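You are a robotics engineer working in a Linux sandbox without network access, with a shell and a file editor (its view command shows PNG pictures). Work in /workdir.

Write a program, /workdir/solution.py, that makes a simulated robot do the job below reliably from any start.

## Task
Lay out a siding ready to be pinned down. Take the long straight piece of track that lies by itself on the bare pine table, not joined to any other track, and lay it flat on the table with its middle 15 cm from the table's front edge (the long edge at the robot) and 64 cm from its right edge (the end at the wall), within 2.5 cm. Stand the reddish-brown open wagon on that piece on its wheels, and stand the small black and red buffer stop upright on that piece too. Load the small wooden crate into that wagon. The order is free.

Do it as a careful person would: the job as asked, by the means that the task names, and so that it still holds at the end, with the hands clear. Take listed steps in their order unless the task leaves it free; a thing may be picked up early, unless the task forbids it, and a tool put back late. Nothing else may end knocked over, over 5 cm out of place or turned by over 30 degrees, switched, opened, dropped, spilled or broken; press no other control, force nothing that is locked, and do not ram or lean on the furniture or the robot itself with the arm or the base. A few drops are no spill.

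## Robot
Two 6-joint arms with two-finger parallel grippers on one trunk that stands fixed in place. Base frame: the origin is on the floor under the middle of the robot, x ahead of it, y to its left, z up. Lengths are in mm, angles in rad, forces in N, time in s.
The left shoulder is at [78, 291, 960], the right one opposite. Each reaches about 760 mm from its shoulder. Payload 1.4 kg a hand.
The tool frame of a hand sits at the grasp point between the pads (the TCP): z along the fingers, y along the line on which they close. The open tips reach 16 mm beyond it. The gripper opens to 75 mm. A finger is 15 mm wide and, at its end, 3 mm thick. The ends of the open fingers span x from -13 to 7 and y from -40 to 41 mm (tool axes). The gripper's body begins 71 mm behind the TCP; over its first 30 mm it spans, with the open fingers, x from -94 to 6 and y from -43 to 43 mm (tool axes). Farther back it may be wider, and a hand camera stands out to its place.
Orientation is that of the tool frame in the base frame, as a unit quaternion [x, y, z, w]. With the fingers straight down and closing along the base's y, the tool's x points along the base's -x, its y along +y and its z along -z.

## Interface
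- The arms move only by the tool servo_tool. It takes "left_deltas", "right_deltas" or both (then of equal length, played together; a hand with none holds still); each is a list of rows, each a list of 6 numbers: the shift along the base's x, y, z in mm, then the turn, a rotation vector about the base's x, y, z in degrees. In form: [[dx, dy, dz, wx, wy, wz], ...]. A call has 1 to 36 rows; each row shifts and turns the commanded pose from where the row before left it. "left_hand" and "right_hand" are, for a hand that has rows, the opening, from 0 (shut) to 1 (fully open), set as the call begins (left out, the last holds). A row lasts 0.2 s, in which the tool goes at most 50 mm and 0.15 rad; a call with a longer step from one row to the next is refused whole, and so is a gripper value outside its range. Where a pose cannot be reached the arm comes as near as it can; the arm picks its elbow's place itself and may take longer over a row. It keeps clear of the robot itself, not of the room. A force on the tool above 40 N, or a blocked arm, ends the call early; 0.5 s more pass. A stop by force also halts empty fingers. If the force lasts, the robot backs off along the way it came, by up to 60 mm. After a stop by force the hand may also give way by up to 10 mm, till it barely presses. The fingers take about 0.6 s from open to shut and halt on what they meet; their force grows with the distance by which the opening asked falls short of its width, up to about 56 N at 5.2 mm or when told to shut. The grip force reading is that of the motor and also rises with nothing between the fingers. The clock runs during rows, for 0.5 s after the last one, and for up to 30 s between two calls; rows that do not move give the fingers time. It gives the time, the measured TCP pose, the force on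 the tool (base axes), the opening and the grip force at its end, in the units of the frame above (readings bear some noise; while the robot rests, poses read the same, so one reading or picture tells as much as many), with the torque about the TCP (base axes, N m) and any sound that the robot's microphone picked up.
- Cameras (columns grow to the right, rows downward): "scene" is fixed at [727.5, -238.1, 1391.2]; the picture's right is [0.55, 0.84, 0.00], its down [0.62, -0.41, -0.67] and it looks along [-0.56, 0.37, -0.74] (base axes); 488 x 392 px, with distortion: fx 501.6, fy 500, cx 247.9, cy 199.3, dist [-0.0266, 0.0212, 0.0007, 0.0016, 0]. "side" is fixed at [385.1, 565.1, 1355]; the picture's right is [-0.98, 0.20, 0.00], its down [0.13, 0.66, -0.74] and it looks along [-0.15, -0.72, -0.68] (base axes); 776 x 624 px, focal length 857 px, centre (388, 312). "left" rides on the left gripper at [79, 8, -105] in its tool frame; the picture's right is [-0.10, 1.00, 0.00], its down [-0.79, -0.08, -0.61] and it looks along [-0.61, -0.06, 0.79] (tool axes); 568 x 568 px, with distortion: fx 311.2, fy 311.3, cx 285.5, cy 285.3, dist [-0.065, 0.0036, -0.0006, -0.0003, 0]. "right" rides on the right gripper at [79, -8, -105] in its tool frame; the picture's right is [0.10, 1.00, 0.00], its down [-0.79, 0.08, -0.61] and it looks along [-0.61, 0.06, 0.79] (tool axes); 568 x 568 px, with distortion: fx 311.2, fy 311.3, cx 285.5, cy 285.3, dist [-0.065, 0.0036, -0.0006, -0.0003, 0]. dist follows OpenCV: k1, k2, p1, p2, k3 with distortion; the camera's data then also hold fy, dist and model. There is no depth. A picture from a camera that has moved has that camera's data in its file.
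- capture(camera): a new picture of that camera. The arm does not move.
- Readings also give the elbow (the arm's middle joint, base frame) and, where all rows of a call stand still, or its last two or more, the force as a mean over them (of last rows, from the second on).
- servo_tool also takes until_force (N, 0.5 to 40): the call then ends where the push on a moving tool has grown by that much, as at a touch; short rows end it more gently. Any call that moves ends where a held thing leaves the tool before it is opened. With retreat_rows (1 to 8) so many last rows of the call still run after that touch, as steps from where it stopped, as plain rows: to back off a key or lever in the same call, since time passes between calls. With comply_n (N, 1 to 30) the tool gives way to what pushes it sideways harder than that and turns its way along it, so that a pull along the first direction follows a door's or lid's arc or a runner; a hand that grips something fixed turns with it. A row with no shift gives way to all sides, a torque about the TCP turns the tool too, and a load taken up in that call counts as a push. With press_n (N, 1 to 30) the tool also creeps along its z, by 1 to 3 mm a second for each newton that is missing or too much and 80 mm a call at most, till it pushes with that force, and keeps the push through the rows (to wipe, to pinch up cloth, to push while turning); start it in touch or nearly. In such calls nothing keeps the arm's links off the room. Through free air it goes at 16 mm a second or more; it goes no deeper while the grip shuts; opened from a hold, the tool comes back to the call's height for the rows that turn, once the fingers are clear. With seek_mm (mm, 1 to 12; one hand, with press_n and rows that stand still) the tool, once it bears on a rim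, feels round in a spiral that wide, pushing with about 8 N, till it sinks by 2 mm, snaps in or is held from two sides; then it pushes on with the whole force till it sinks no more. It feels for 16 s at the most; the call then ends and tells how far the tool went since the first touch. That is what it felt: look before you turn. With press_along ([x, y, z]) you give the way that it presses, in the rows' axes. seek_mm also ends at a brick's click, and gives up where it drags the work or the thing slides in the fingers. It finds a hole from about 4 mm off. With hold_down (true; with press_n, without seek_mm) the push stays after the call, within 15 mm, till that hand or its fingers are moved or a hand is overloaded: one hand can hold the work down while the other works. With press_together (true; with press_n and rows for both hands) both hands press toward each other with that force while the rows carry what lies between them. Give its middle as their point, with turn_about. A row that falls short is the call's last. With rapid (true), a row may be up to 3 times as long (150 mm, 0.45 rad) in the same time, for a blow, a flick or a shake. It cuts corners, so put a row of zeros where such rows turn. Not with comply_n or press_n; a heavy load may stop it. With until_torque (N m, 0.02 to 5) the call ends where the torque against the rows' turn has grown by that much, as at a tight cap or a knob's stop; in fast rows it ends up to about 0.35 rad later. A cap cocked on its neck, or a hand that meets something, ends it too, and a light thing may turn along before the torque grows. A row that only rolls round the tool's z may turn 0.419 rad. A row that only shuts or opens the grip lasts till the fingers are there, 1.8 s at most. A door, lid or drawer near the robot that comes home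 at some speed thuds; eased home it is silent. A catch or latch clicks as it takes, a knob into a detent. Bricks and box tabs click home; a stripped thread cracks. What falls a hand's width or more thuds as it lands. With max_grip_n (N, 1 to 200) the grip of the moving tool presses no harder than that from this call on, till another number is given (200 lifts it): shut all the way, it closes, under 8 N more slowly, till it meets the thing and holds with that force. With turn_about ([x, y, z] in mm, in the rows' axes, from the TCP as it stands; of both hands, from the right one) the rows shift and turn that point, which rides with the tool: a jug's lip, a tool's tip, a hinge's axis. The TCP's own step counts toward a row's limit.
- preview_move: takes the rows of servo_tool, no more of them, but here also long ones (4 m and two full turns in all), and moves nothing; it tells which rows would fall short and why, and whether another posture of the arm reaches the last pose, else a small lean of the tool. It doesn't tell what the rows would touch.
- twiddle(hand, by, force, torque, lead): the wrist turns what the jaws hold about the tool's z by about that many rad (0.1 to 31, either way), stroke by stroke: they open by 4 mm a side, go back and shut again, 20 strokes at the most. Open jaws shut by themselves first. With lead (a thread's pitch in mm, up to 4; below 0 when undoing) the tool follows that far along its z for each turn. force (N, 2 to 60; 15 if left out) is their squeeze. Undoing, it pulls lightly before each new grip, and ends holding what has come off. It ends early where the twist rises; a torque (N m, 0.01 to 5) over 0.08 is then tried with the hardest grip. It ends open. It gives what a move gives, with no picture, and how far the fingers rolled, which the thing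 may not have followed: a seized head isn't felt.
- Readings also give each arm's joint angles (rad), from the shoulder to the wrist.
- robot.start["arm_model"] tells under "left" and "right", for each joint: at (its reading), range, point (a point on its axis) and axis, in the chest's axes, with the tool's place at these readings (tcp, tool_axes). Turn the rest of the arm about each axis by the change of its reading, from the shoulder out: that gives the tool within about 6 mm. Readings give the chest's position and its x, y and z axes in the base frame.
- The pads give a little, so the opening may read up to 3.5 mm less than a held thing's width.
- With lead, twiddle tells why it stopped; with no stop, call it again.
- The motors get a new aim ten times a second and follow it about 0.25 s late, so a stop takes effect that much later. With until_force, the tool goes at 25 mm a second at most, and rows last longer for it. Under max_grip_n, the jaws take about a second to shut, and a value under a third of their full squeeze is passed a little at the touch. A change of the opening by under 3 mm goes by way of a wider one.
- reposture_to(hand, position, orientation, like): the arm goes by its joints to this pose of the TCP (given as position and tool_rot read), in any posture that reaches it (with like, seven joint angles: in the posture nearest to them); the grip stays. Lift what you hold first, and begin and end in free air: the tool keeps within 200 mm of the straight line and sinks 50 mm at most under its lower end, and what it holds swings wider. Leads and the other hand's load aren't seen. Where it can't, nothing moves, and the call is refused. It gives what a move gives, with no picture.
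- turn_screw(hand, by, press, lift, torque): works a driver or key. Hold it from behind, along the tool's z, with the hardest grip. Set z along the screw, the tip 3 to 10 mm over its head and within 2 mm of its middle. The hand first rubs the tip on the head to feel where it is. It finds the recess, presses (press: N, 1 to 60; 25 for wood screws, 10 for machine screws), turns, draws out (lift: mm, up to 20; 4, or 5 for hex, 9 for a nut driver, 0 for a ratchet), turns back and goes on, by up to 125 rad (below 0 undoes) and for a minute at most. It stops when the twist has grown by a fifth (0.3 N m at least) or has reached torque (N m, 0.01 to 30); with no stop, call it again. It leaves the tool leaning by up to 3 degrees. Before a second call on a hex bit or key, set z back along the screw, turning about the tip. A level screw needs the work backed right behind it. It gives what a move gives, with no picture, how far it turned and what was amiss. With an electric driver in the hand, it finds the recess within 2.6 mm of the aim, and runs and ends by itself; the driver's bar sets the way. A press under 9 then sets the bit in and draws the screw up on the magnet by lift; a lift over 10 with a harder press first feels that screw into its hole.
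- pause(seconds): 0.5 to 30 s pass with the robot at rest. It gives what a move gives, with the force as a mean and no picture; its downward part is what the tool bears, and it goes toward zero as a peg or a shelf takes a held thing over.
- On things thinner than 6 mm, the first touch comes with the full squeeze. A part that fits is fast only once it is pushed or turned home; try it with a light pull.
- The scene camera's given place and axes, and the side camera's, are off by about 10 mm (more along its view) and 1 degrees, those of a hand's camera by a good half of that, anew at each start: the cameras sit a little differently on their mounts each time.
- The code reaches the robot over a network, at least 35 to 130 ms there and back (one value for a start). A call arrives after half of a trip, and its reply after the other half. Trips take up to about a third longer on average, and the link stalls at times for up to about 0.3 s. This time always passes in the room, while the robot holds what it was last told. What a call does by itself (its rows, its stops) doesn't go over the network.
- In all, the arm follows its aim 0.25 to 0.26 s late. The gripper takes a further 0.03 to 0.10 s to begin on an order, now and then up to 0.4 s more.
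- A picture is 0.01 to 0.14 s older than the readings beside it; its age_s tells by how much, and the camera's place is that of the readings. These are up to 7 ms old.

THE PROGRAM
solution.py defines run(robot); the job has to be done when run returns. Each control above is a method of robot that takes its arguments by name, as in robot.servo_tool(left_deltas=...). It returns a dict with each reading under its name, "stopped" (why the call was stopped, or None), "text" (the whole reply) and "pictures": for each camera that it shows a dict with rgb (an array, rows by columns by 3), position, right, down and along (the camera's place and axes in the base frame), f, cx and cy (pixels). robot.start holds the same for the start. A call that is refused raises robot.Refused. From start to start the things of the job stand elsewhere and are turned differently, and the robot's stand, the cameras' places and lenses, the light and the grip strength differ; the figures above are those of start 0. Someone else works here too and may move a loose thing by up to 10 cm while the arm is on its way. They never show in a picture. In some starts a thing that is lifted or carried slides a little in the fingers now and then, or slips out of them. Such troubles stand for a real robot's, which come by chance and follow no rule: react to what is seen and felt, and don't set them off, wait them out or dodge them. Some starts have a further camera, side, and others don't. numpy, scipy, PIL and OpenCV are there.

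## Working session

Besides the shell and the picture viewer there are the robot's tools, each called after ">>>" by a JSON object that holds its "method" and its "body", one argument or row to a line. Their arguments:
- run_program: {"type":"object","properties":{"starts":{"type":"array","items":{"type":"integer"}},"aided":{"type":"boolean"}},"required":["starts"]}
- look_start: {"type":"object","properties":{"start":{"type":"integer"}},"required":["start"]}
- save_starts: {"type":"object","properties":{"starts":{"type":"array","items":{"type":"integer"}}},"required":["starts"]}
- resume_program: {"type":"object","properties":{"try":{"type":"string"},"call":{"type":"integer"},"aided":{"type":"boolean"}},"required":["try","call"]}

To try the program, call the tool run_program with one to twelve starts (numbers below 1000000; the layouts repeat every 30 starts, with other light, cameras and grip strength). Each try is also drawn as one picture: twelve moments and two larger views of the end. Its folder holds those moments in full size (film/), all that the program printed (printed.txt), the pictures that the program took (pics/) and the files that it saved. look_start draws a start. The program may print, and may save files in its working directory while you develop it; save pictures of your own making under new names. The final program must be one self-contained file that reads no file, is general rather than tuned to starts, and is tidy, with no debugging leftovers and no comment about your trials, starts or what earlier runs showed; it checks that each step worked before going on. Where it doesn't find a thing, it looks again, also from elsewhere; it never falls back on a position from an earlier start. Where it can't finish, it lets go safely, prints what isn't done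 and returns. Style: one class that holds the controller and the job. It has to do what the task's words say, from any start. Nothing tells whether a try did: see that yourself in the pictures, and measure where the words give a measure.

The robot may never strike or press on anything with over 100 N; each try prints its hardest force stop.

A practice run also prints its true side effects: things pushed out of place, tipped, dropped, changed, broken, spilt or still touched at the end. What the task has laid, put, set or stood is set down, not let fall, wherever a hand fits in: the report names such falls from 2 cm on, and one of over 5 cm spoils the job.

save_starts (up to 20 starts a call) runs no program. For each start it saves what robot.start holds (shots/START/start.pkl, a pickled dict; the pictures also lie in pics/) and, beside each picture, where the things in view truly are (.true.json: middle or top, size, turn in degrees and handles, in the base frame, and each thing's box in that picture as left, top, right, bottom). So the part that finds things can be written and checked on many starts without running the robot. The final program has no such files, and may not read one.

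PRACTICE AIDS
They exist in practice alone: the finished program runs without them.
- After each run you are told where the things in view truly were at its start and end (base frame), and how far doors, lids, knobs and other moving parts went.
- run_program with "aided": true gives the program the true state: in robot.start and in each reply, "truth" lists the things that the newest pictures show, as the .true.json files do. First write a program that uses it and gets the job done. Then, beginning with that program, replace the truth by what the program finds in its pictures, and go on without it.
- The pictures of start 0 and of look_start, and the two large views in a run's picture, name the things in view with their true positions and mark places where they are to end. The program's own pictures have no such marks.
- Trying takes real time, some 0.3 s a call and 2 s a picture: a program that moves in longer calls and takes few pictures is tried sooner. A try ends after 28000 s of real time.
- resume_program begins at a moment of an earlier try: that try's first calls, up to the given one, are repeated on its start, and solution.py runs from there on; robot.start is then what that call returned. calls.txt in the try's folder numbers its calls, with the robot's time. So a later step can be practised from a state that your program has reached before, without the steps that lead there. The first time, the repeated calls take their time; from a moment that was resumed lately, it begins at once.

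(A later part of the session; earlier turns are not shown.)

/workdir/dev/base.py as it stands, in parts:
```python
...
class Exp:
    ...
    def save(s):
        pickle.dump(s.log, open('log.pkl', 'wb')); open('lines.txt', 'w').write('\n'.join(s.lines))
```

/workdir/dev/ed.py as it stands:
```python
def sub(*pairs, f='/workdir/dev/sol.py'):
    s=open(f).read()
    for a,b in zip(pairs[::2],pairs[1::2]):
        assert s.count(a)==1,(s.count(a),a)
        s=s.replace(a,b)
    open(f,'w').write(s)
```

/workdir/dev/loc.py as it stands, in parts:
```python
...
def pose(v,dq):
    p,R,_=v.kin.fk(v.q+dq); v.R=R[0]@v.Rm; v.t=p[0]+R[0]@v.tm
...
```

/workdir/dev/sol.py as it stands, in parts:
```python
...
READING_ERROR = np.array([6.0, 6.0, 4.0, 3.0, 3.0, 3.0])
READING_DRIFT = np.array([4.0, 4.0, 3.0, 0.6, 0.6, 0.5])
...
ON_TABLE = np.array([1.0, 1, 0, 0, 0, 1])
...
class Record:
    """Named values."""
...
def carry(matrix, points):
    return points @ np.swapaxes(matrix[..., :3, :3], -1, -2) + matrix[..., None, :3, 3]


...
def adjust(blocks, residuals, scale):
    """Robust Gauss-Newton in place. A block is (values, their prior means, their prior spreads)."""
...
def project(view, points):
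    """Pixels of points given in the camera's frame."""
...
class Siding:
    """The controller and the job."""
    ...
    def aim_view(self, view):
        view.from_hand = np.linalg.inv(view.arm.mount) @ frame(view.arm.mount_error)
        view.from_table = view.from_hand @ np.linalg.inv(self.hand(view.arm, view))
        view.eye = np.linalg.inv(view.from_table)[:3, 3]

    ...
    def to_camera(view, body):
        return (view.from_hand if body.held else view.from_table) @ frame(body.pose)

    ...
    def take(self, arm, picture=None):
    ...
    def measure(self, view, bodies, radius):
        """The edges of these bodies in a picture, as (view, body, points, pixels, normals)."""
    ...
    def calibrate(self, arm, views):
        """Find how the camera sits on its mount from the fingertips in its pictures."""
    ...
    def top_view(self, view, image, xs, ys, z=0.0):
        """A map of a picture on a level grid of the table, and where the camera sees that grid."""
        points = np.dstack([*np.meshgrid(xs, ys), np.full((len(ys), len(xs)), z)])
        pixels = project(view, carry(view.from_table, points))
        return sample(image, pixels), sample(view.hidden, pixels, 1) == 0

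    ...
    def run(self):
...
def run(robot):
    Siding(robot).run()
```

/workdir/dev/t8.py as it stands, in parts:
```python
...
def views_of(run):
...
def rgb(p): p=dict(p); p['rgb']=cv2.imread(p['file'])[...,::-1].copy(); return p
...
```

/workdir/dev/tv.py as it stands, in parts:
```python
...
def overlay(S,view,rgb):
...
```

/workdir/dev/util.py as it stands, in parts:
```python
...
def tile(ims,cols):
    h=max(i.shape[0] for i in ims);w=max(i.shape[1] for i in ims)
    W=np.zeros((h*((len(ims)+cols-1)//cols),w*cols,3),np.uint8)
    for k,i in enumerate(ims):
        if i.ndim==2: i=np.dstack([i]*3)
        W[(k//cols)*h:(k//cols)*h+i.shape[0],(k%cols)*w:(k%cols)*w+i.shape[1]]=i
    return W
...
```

>>> {"method": "run_program", "body": {
  "starts": [0,2,5,8,11,14],
  "aided": true
}}

```text
start 0: the program ran to its end; ended at 53 s after 23 calls; force stops 0; side effects: none; picture: runs/015_start0/film.png
truly, at the start (base frame, mm): long straight track middle [339.0, 28.0, 752.0], turned -45.0 degrees; open wagon middle [420.0, 113.0, 766.0], turned 142.0 degrees; buffer stop middle [363.0, 188.0, 759.0], turned -77.0 degrees; model crate middle [463.0, -34.0, 758.0], turned 149.0 degrees; brown wagon bed top [420.0, 113.0, 767.0], turned 142.0 degrees; curved track middle [450.0, 341.0, 762.0], turned -22.0 degrees; long straight track middle [185.0, 539.0, 762.0], turned -45.0 degrees
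truly, at the end (base frame, mm): long straight track middle [339.0, 28.0, 752.0], turned -45.0 degrees; open wagon middle [420.0, 113.0, 766.0], turned 142.0 degrees; buffer stop middle [363.0, 188.0, 759.0], turned -77.0 degrees; model crate middle [463.0, -34.0, 758.0], turned 149.0 degrees; brown wagon bed top [420.0, 113.0, 767.0], turned 142.0 degrees; curved track middle [450.0, 341.0, 762.0], turned -22.0 degrees; track tester middle [718.0, 32.0, 758.0], turned -31.0 degrees
truly, parts that move: speed knob turns from 0 (shut) to 270 (open) degrees: 0 at the start, 0 to 0 on the way, 0 at the end; pliers handle turns from 11 (shut) to 0 (open) degrees: 11 at the start, 11 to 11 on the way, 11 at the end; direction switch turns from -22 (shut) to 22 (open) degrees: -22 at the start, -22 to -22 on the way, -22 at the end

start 2: the program ran to its end; ended at 50 s after 23 calls; force stops 0; side effects: none; picture: runs/015_start2/film.png
truly, at the start (base frame, mm): long straight track middle [410.0, -42.0, 752.0], turned -45.0 degrees; open wagon middle [598.0, -7.0, 766.0], turned 10.0 degrees; buffer stop middle [501.0, 100.0, 759.0], turned 85.0 degrees; model crate middle [548.0, -84.0, 758.0], turned -85.0 degrees; brown wagon bed top [598.0, -7.0, 767.0], turned 10.0 degrees; curved track middle [521.0, 270.0, 762.0], turned -22.0 degrees; long straight track middle [256.0, 468.0, 762.0], turned -45.0 degrees; pin hammer middle [748.0, 402.0, 768.0], turned -21.0 degrees
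truly, at the end (base frame, mm): long straight track middle [410.0, -42.0, 752.0], turned -45.0 degrees; table front strip top [124.0, 336.0, 750.0], turned -45.0 degrees; open wagon middle [598.0, -7.0, 766.0], turned 10.0 degrees; buffer stop middle [501.0, 100.0, 759.0], turned 85.0 degrees; model crate middle [548.0, -84.0, 758.0], turned -85.0 degrees; brown wagon bed top [598.0, -7.0, 767.0], turned 10.0 degrees; curved track middle [521.0, 270.0, 762.0], turned -22.0 degrees
truly, parts that move: pliers handle turns from 11 (shut) to 0 (open) degrees: 11 at the start, 11 to 11 on the way, 11 at the end; speed knob turns from 0 (shut) to 270 (open) degrees: 0 at the start, 0 to 0 on the way, 0 at the end; direction switch turns from -22 (shut) to 22 (open) degrees: -22 at the start, -22 to -22 on the way, -22 at the end

start 5: the program ran to its end; ended at 50 s after 23 calls; force stops 0; side effects: none; picture: runs/015_start5/film.png
truly, at the start (base frame, mm): long straight track middle [339.0, -42.0, 752.0], turned -45.0 degrees; open wagon middle [410.0, 51.0, 766.0], turned -77.0 degrees; buffer stop middle [235.0, 192.0, 759.0], turned -163.0 degrees; model crate middle [495.0, -76.0, 758.0], turned -135.0 degrees; brown wagon bed top [410.0, 51.0, 767.0], turned -77.0 degrees; curved track middle [450.0, 270.0, 762.0], turned -22.0 degrees; long straight track middle [185.0, 468.0, 762.0], turned -45.0 degrees
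truly, at the end (base frame, mm): long straight track middle [339.0, -42.0, 752.0], turned -45.0 degrees; open wagon middle [410.0, 51.0, 766.0], turned -77.0 degrees; buffer stop middle [235.0, 192.0, 759.0], turned -163.0 degrees; model crate middle [495.0, -76.0, 758.0], turned -135.0 degrees; brown wagon bed top [410.0, 51.0, 767.0], turned -77.0 degrees; curved track middle [450.0, 270.0, 762.0], turned -22.0 degrees
truly, parts that move: pliers handle turns from 11 (shut) to 0 (open) degrees: 11 at the start, 11 to 11 on the way, 11 at the end; speed knob turns from 0 (shut) to 270 (open) degrees: 0 at the start, 0 to 0 on the way, 0 at the end; direction switch turns from -22 (shut) to 22 (open) degrees: -22 at the start, -22 to -22 on the way, -22 at the end

start 8: the program ran to its end; ended at 51 s after 23 calls; force stops 0; side effects: none; picture: runs/015_start8/film.png
truly, at the start (base frame, mm): long straight track middle [375.0, -78.0, 752.0], turned -45.0 degrees; open wagon middle [507.0, -12.0, 766.0], turned -136.0 degrees; buffer stop middle [390.0, 57.0, 759.0], turned 39.0 degrees; model crate middle [455.0, -66.0, 758.0], turned 161.0 degrees; brown wagon bed top [507.0, -12.0, 767.0], turned -136.0 degrees; curved track middle [486.0, 235.0, 762.0], turned -22.0 degrees; long straight track middle [221.0, 433.0, 762.0], turned -45.0 degrees; pin hammer middle [712.0, 366.0, 768.0], turned -21.0 degrees; model locomotive middle [146.0, 507.0, 791.0], turned -45.0 degrees
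truly, at the end (base frame, mm): long straight track middle [375.0, -78.0, 752.0], turned -45.0 degrees; open wagon middle [507.0, -12.0, 766.0], turned -136.0 degrees; buffer stop middle [390.0, 57.0, 759.0], turned 39.0 degrees; model crate middle [455.0, -66.0, 758.0], turned 161.0 degrees; brown wagon bed top [507.0, -12.0, 767.0], turned -136.0 degrees; curved track middle [486.0, 235.0, 762.0], turned -22.0 degrees
truly, parts that move: pliers handle turns from 11 (shut) to 0 (open) degrees: 11 at the start, 11 to 11 on the way, 11 at the end; speed knob turns from 0 (shut) to 270 (open) degrees: 0 at the start, 0 to 0 on the way, 0 at the end; direction switch turns from -22 (shut) to 22 (open) degrees: -22 at the start, -22 to -22 on the way, -22 at the end

start 11: the program ran to its end; ended at 51 s after 23 calls; force stops 0; side effects: none; picture: runs/015_start11/film.png
truly, at the start (base frame, mm): long straight track middle [339.0, -42.0, 752.0], turned -45.0 degrees; open wagon middle [431.0, 36.0, 766.0], turned -81.0 degrees; buffer stop middle [372.0, 122.0, 759.0], turned 8.0 degrees; model crate middle [442.0, -74.0, 758.0], turned 57.0 degrees; brown wagon bed top [431.0, 36.0, 767.0], turned -81.0 degrees; curved track middle [451.0, 270.0, 762.0], turned -22.0 degrees; long straight track middle [185.0, 468.0, 762.0], turned -45.0 degrees
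truly, at the end (base frame, mm): long straight track middle [339.0, -42.0, 752.0], turned -45.0 degrees; open wagon middle [431.0, 36.0, 766.0], turned -81.0 degrees; buffer stop middle [372.0, 122.0, 759.0], turned 8.0 degrees; model crate middle [442.0, -74.0, 758.0], turned 57.0 degrees; brown wagon bed top [431.0, 36.0, 767.0], turned -81.0 degrees; curved track middle [451.0, 270.0, 762.0], turned -22.0 degrees
truly, parts that move: pliers handle turns from 11 (shut) to 0 (open) degrees: 11 at the start, 11 to 11 on the way, 11 at the end; speed knob turns from 0 (shut) to 270 (open) degrees: 0 at the start, 0 to 0 on the way, 0 at the end; direction switch turns from -22 (shut) to 22 (open) degrees: -22 at the start, -22 to -22 on the way, -22 at the end

start 14: the program ran to its end; ended at 51 s after 23 calls; force stops 0; side effects: none; picture: runs/015_start14/film.png
truly, at the start (base frame, mm): long straight track middle [339.0, -42.0, 752.0], turned -45.0 degrees; open wagon middle [433.0, -18.0, 766.0], turned 136.0 degrees; buffer stop middle [332.0, 166.0, 759.0], turned 53.0 degrees; model crate middle [489.0, 19.0, 758.0], turned 68.0 degrees; brown wagon bed top [433.0, -18.0, 767.0], turned 136.0 degrees; curved track middle [450.0, 270.0, 762.0], turned -22.0 degrees; long straight track middle [185.0, 468.0, 762.0], turned -45.0 degrees
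truly, at the end (base frame, mm): long straight track middle [339.0, -42.0, 752.0], turned -45.0 degrees; open wagon middle [433.0, -18.0, 766.0], turned 136.0 degrees; buffer stop middle [332.0, 166.0, 759.0], turned 53.0 degrees; model crate middle [489.0, 19.0, 758.0], turned 68.0 degrees; brown wagon bed top [433.0, -18.0, 767.0], turned 136.0 degrees; curved track middle [450.0, 270.0, 762.0], turned -22.0 degrees
truly, parts that move: pliers handle turns from 11 (shut) to 0 (open) degrees: 11 at the start, 11 to 11 on the way, 11 at the end; speed knob turns from 0 (shut) to 270 (open) degrees: 0 at the start, 0 to 0 on the way, 0 at the end; direction switch turns from -22 (shut) to 22 (open) degrees: -22 at the start, -22 to -22 on the way, -22 at the end
```

```bash
cd /workdir/dev; cat > t12.py <<'E'
# offline two-stage chart on recorded surveys (first 10 captures)
from t8 import *
def chart(run,dump=None):
    st,V=views_of(run); S=Siding(Record(start=st)); S.table[:]=-45,150; views=[];rg=[]
    tr=[t for t in st['truth'] if t['name'][:4]=='long' and t['centre'][2]<755][0]['centre']; o=run[4:]
    for stage in (V[:4],V[4:10]):
        for no,cam,read,p,_ in stage:
            S.read(read); p=rgb(p); views.append(S.take(getattr(S,cam),p)); rg.append(p['rgb'])
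        if len(views)==4:
            for a in S.arms: S.calibrate(a,[v for v in views if v.arm is a])
        t=time.process_time(); ok=S.chart(views)
        o+=' | %d seam %.1f board %.1f end %.0f ERR %.1f %.1f %s'%(ok,S.seam.pose[1],S.board.pose[1],S.right_edge.pose[0]-S.board.pose[0]-484,S.right_edge.pose[0]-S.track.pose[0]-670,S.track.pose[1]-70,''.join(t.name[0] for t in S.things if t.known))
    print(o,'%.0fs'%(time.process_time()-t),flush=True)
    if dump:
        save('/workdir/m.png',tile([cv2.resize(overlay(S,v,r)[:450],(380,300)) for v,r in zip(views,rg)],4))
        for v in views: print(v.arm.name[0],v.slack,v.eye)
        print(S.left.offset,S.right.offset)
    return S,views
if __name__=='__main__':
    if len(sys.argv)>2: chart(sys.argv[1],1)
    else:
        from multiprocessing import Pool
        Pool(2).map(chart,[r.split('/')[-1] for r in sorted(glob.glob('/workdir/runs/%s*'%sys.argv[1]))],1)
E
OMP_NUM_THREADS=1 python3 t12.py 015
```

```text
start0 | 1 seam 165.2 board 274.5 end 24 ERR 24.9 0.3 twbc | 1 seam 164.6 board 274.2 end 17 ERR 18.3 -0.3 twbc 12s
start11 | 1 seam 163.8 board 273.4 end 7 ERR 7.4 -0.7 twbc | 1 seam 163.9 board 273.6 end 8 ERR 8.2 -0.8 twbc 13s
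start14 | 1 seam 163.4 board 272.7 end 7 ERR 4.4 -0.8 twbc | 1 seam 163.4 board 273.1 end 6 ERR 6.1 -1.0 twbc 12s
start2 | 1 seam 164.4 board 274.1 end 9 ERR 11.3 -0.5 twbc | 1 seam 164.4 board 274.0 end 10 ERR 10.9 -0.5 twbc 12s
start5 | 1 seam 164.1 board 274.1 end 15 ERR 16.1 -0.7 twbc | 1 seam 164.2 board 274.2 end 12 ERR 12.6 -0.7 twbc 11s
start8 | 1 seam 163.4 board 272.0 end -51 ERR 6.7 -0.7 twbc | 1 seam 163.4 board 273.1 end 7 ERR 7.3 -1.1 twbc 12s
```

```bash
cd /workdir/dev; cat > /tmp/a.py <<'E'
import sys; sys.path.insert(0,'/workdir/dev')
from t12 import *
for run in ('015_start0','015_start5'):
    S,views=chart(run); st,V=views_of(run)
    for k in (2,4):
        v=views[k]; im=rgb(V[k][3])['rgb'].astype(np.float32); xs=S.right_edge.pose[0]+np.arange(-36,31,6.); ys=np.arange(40,130,3.)
        f=lambda m:S.top_view(v,m,xs,ys)[0].mean(0)
        px=project(v,carry(v.from_table,np.array([[xs[0],80,0],[xs[-1],80,0]]))); print('view',k,'mm/px %.1f'%(66/np.linalg.norm(px[0]-px[1])),'eye',v.eye,'slack',v.slack)
        print(' G',f(im[...,1].copy()).round().astype(int),'G-B',f(im[...,1]-im[...,2]).round().astype(int),'grey',(100*f(v.edges['grey'])).round().astype(int))
E
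OMP_NUM_THREADS=1 python3 /tmp/a.py
```

```text
start0 | 1 seam 165.2 board 274.5 end 24 ERR 24.9 0.3 twbc | 1 seam 164.6 board 274.2 end 17 ERR 18.3 -0.3 twbc 13s
view 2 mm/px 4.2 eye [389.4  46.1 248.4] slack [-1.5  4.4  2.6  2.1  1.5 -0.4]
 G [113 113 114 112 110 107 106 106 107 109 111 115] G-B [66 66 66 65 64 60 48 30 16 13 13 13] grey [ 4  5  6  6  7 13 32 55 70 75 76 75]
view 4 mm/px 5.3 eye [307.9  83.5 248.4] slack [-5.6  5.8  0.7  0.7  0.6  0.3]
 G [113 113 112 110 109 107 105 103 104 106 109 112] G-B [65 65 64 63 59 50 36 22 14 12 13 14] grey [ 7  7  8  9 15 29 48 63 72 75 75 75]
start5 | 1 seam 164.1 board 274.1 end 15 ERR 16.1 -0.7 twbc | 1 seam 164.2 board 274.2 end 12 ERR 12.6 -0.7 twbc 13s
view 2 mm/px 5.3 eye [350.   78.6 246.6] slack [-1.8  1.1  0.6  0.4  0.7 -0.1]
 G [101 101 101 100  97  96  96  95  95  97  99 102] G-B [64 63 63 62 60 53 41 29 21 20 20 21] grey [ 8  9 10 10 14 27 46 64 74 77 77 77]
view 4 mm/px 5.0 eye [354.5  74.2 252.5] slack [-3.   3.5 -0.1  0.5  0.6  0.1]
 G [110 110 109 107 105 104 103 101 103 106 109 112] G-B [69 69 68 67 64 56 41 27 22 21 22 23] grey [ 7  7  8  8 13 28 50 67 75 76 76 76]
```

```bash
cd /workdir/dev; cat > /tmp/a.py <<'E'
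import sys; sys.path.insert(0,'/workdir/dev')
from t12 import *
np.set_printoptions(precision=2)
def one(run):
    S,views=chart(run); st,V=views_of(run); o=''
    o+=str([(t['size'],t['top']) for _,_,_,_,T in V for t in T if 'strip' in t['name']][:1])
    marks=S.marks; work=[(v,marks+list(S.things)) for v in views]
    E=[e for v,b in work for e in S.measure(v,b,3)]
    # residual patterns per body, right-arm far views
    for v,b,P,px,n in E:
        if views.index(v) in (4,8) and b in marks:
            r=((project(v,carry(S.to_camera(v,b),P))-px)*n).sum(1); o+='\n  v%d %s '%(views.index(v),b.name[:9])+str(np.array([np.median(c) for c in np.array_split(r,5)]))
    K={a:np.zeros(4) for a in S.arms}; base={v:(v.focal.copy(),v.centre.copy(),list(v.dist)) for v in views}
    def res():
        for v in views:
            S.aim_view(v); k=K[v.arm]; f,c,d=base[v]; v.focal=f*(1+k[0]/100); v.centre=c+k[1:3]; v.dist=[d[0]+k[3]/100]+d[1:]
        return np.concatenate([((project(v,carry(S.to_camera(v,b),P))-px)*n).sum(1) for v,b,P,px,n in E])
    for name,sp in (('fixed',[0,0,0,0]),('free',[2,5,5,2])):
        blocks=[(S.table,S.table.copy(),np.array([3.,30]))]+[(a.offset,0,READING_ERROR) for a in S.arms]+[(v.slack,0,READING_DRIFT*1.0) for v in views]
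        blocks+=[(m.pose,m.pose.copy(),30*np.eye(6)[0 if m in (S.board_end,S.right_edge) else 1]) for m in marks[1:]]+[(t.pose,t.pose.copy(),8*ON_TABLE) for t in S.things]+[(K[a],0,np.array(sp,float)) for a in S.arms]
        adjust(blocks,res,0.5); adjust(blocks,res,0.5); r=res()
        o+='\n %s mad %.3f ERR %.1f seam %.1f'%(name,np.median(np.abs(r)),S.right_edge.pose[0]-S.track.pose[0]-670,S.seam.pose[1])+str([K[a] for a in S.arms])
    print(o,flush=True)
from multiprocessing import Pool
Pool(2).map(one,['015_start0','015_start5','015_start14','015_start2'],1)
E
OMP_NUM_THREADS=1 python3 /tmp/a.py | grep -v "^start"
```

```text
[]
  v4 front edg [-0.29  0.16  0.78  0.65  0.25]
  v4 plank sea [ 0.19  0.1  -0.08 -0.13 -0.29]
  v4 board edg [-0.01 -0.01 -0.02 -0.06 -0.08]
  v4 right edg [-0.55 -0.47 -0.16  0.4   0.46]
  v8 front edg [-0.25 -0.25 -0.26 -0.31  0.12]
  v8 plank sea [ 0.01  0.15  0.01 -0.03  0.06]
  v8 board edg [ 0.1   0.13  0.05 -0.02 -0.13]
  v8 board end [ 0.33  0.27  0.14 -0.04 -0.16]
  v8 right edg [-0.04 -0.09 -0.05  0.22 -0.  ]
 fixed mad 0.129 ERR 10.8 seam 164.1[array([0., 0., 0., 0.]), array([0., 0., 0., 0.])]
 free mad 0.126 ERR 10.4 seam 163.8[array([-0.1 , -0.88, -1.06, -0.  ]), array([ 0.34,  1.83, -0.46,  0.13])]
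[]
  v4 front edg [-0.51  0.09  0.32  0.23  0.45]
  v4 plank sea [ 0.4   0.24 -0.07 -0.15 -0.34]
  v4 board edg [ 0.14  0.12 -0.    0.   -0.02]
  v4 board end [-0.45 -0.45 -0.6  -0.53 -0.39]
  v4 right edg [-0.52 -0.39 -0.35  0.21  0.39]
  v8 front edg [-0.31  0.03  0.02 -0.34  0.09]
  v8 plank sea [ 0.49 -0.04 -0.04 -0.07 -0.21]
  v8 board edg [-0.11  0.04  0.08  0.07  0.02]
  v8 board end [-0.01 -0.06 -0.1  -0.27 -0.35]
  v8 right edg [-0.3  -0.43 -0.42  0.07  0.02]
 fixed mad 0.165 ERR 15.0 seam 164.5[array([0., 0., 0., 0.]), array([0., 0., 0., 0.])]
 free mad 0.164 ERR 14.8 seam 164.8[array([-0.96,  1.41,  1.42,  0.18]), array([ 0.22, -0.33,  2.45, -0.14])]
[]
  v4 front edg [0.   0.39 0.88 0.71 0.07]
  v4 plank sea [ 0.05 -0.   -0.09 -0.14 -0.28]
  v4 board edg [-0.19 -0.25 -0.26 -0.34 -0.39]
  v4 board end [-0.38 -0.49 -0.58 -0.52 -0.41]
  v4 right edg [-0.43 -0.37 -0.43  0.32  0.28]
  v8 front edg [-0.42 -0.29 -0.28 -0.27  0.13]
  v8 plank sea [-0.02 -0.01 -0.05  0.01  0.19]
  v8 board edg [0.02 0.07 0.1  0.09 0.09]
  v8 board end [0.48 0.31 0.32 0.14 0.06]
  v8 right edg [ 0.02 -0.04 -0.06  0.22  0.37]
 fixed mad 0.125 ERR 5.3 seam 163.3[array([0., 0., 0., 0.]), array([0., 0., 0., 0.])]
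 free mad 0.129 ERR 5.6 seam 163.4[array([-0.72, -1.36, -1.96, -0.08]), array([-0.33,  0.28,  0.93, -0.24])]
[]
  v4 front edg [-0.1   1.08  1.6   0.02 -0.08]
  v4 plank sea [ 0.14  0.12 -0.02 -0.06 -0.19]
  v4 board edg [0.32 0.3  0.35 0.33 0.25]
  v4 board end [-0.32 -0.26 -0.28 -0.17 -0.24]
  v4 right edg [-0.48 -0.32 -0.29  0.24  0.35]
  v8 front edg [-0.3  -0.11 -0.18 -0.2   0.1 ]
  v8 plank sea [0.09 0.06 0.06 0.07 0.16]
  v8 board edg [-0.02  0.07  0.16  0.18  0.2 ]
  v8 board end [ 0.56  0.42  0.36  0.08 -0.08]
  v8 right edg [ 0.3   0.01 -0.17  0.13  0.09]
 fixed mad 0.137 ERR 10.8 seam 164.4[array([0., 0., 0., 0.]), array([0., 0., 0., 0.])]
 free mad 0.137 ERR 10.5 seam 164.0[array([ 0.06, -1.89,  0.68, -0.02]), array([ 0.05,  2.04, -1.87,  0.14])]
```

```bash
cd /workdir/dev; cat > p.py <<'E'
from ed import sub
sub('''                 rail=np.ascontiguousarray(light[..., 2]),
''','''                 rail=blue, blue=blue, unyellow=blue - light[..., 1],
''',
'''    tan, level = grey + 2.5 * red, light[..., 0]
''','''    tan, level, blue = grey + 2.5 * red, light[..., 0], light[..., 2].copy()
''',
'''EDGE_CONTRAST = dict(red=0.08, grey=0.07, tan=0.07, dark=0.06, solid=0.06, seam=0.04, rail=0.03)''',
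'''EDGE_CONTRAST = dict(red=0.08, grey=0.07, tan=0.07, dark=0.06, solid=0.06, seam=0.04, rail=0.03,
                     blue=0.05, unyellow=0.035)''',
'''[((-500, 0, 0), (900, 0, 0), "grey")])''','''[((-500, 0, 0), (900, 0, 0), "unyellow")])''',
'''[((-8, 0, 0), (-900, 0, 0), "grey")]''','''[((-8, 0, 0), (-900, 0, 0), "blue")]''',
'''[((0, 300, 0), (0, 8, 0), "grey")]''','''[((0, 300, 0), (0, 8, 0), "blue")]''',
'''[((0, 10, 0), (0, 400, 0), "grey")]''','''[((0, 10, 0), (0, 400, 0), "unyellow")]''')
E
python3 p.py; sed -i "s/(('fixed',\[0,0,0,0\]),('free',\[2,5,5,2\]))/(('fixed',[0,0,0,0]),)/; s/in (4,8) and/in (4,) and/" /tmp/a.py; OMP_NUM_THREADS=1 python3 /tmp/a.py | grep -v "^\[\]"
```

```text
start5 | 1 seam 164.0 board 274.9 end 10 ERR 8.8 -0.8 twbc | 1 seam 164.3 board 275.5 end 8 ERR 7.9 -0.7 twbc 13s
start0 | 1 seam 164.4 board 275.2 end 21 ERR 20.4 -0.5 twbc | 1 seam 164.4 board 275.7 end 12 ERR 12.4 -0.7 twbc 14s
  v4 front edg [-0.14 -0.02  0.05  0.12  0.26]
  v4 plank sea [ 0.07  0.02 -0.08 -0.08 -0.13]
  v4 board edg [-0.07 -0.09 -0.12 -0.11 -0.15]
  v4 right edg [-0.37 -0.29 -0.06  0.44  0.46]
 fixed mad 0.090 ERR 6.1 seam 164.2[array([0., 0., 0., 0.]), array([0., 0., 0., 0.])]
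  v4 front edg [-0.3  -0.06  0.11  0.19  0.49]
  v4 plank sea [ 0.23  0.11 -0.09 -0.13 -0.26]
  v4 board edg [ 0.05  0.06 -0.02 -0.05 -0.08]
  v4 right edg [-0.56 -0.41 -0.3   0.37  0.53]
 fixed mad 0.103 ERR 8.8 seam 164.3[array([0., 0., 0., 0.]), array([0., 0., 0., 0.])]
start14 | 1 seam 163.3 board 273.5 end 2 ERR -0.8 -1.1 twbc | 1 seam 163.6 board 274.4 end 3 ERR 1.9 -1.0 twbc 12s
start2 | 1 seam 164.3 board 275.4 end 4 ERR 3.9 -0.7 twbc | 1 seam 164.4 board 275.4 end 5 ERR 4.7 -0.6 twbc 13s
  v4 front edg [0.13 0.11 0.06 0.09 0.07]
  v4 plank sea [-0.07 -0.07 -0.11 -0.08 -0.1 ]
  v4 board edg [-0.3  -0.33 -0.36 -0.38 -0.37]
  v4 board end [-0.15 -0.3  -0.4  -0.37 -0.23]
  v4 right edg [-0.19 -0.18 -0.21  0.24  0.21]
 fixed mad 0.081 ERR 1.4 seam 163.6[array([0., 0., 0., 0.]), array([0., 0., 0., 0.])]
  v4 front edg [-0.04  0.08  0.1   0.02  0.  ]
  v4 plank sea [-0.    0.05 -0.04 -0.03 -0.09]
  v4 board edg [0.1  0.12 0.16 0.11 0.04]
  v4 board end [-0.14 -0.3  -0.1  -0.11 -0.32]
  v4 right edg [-0.19 -0.16 -0.13  0.13  0.18]
 fixed mad 0.087 ERR 4.4 seam 164.4[array([0., 0., 0., 0.]), array([0., 0., 0., 0.])]
```

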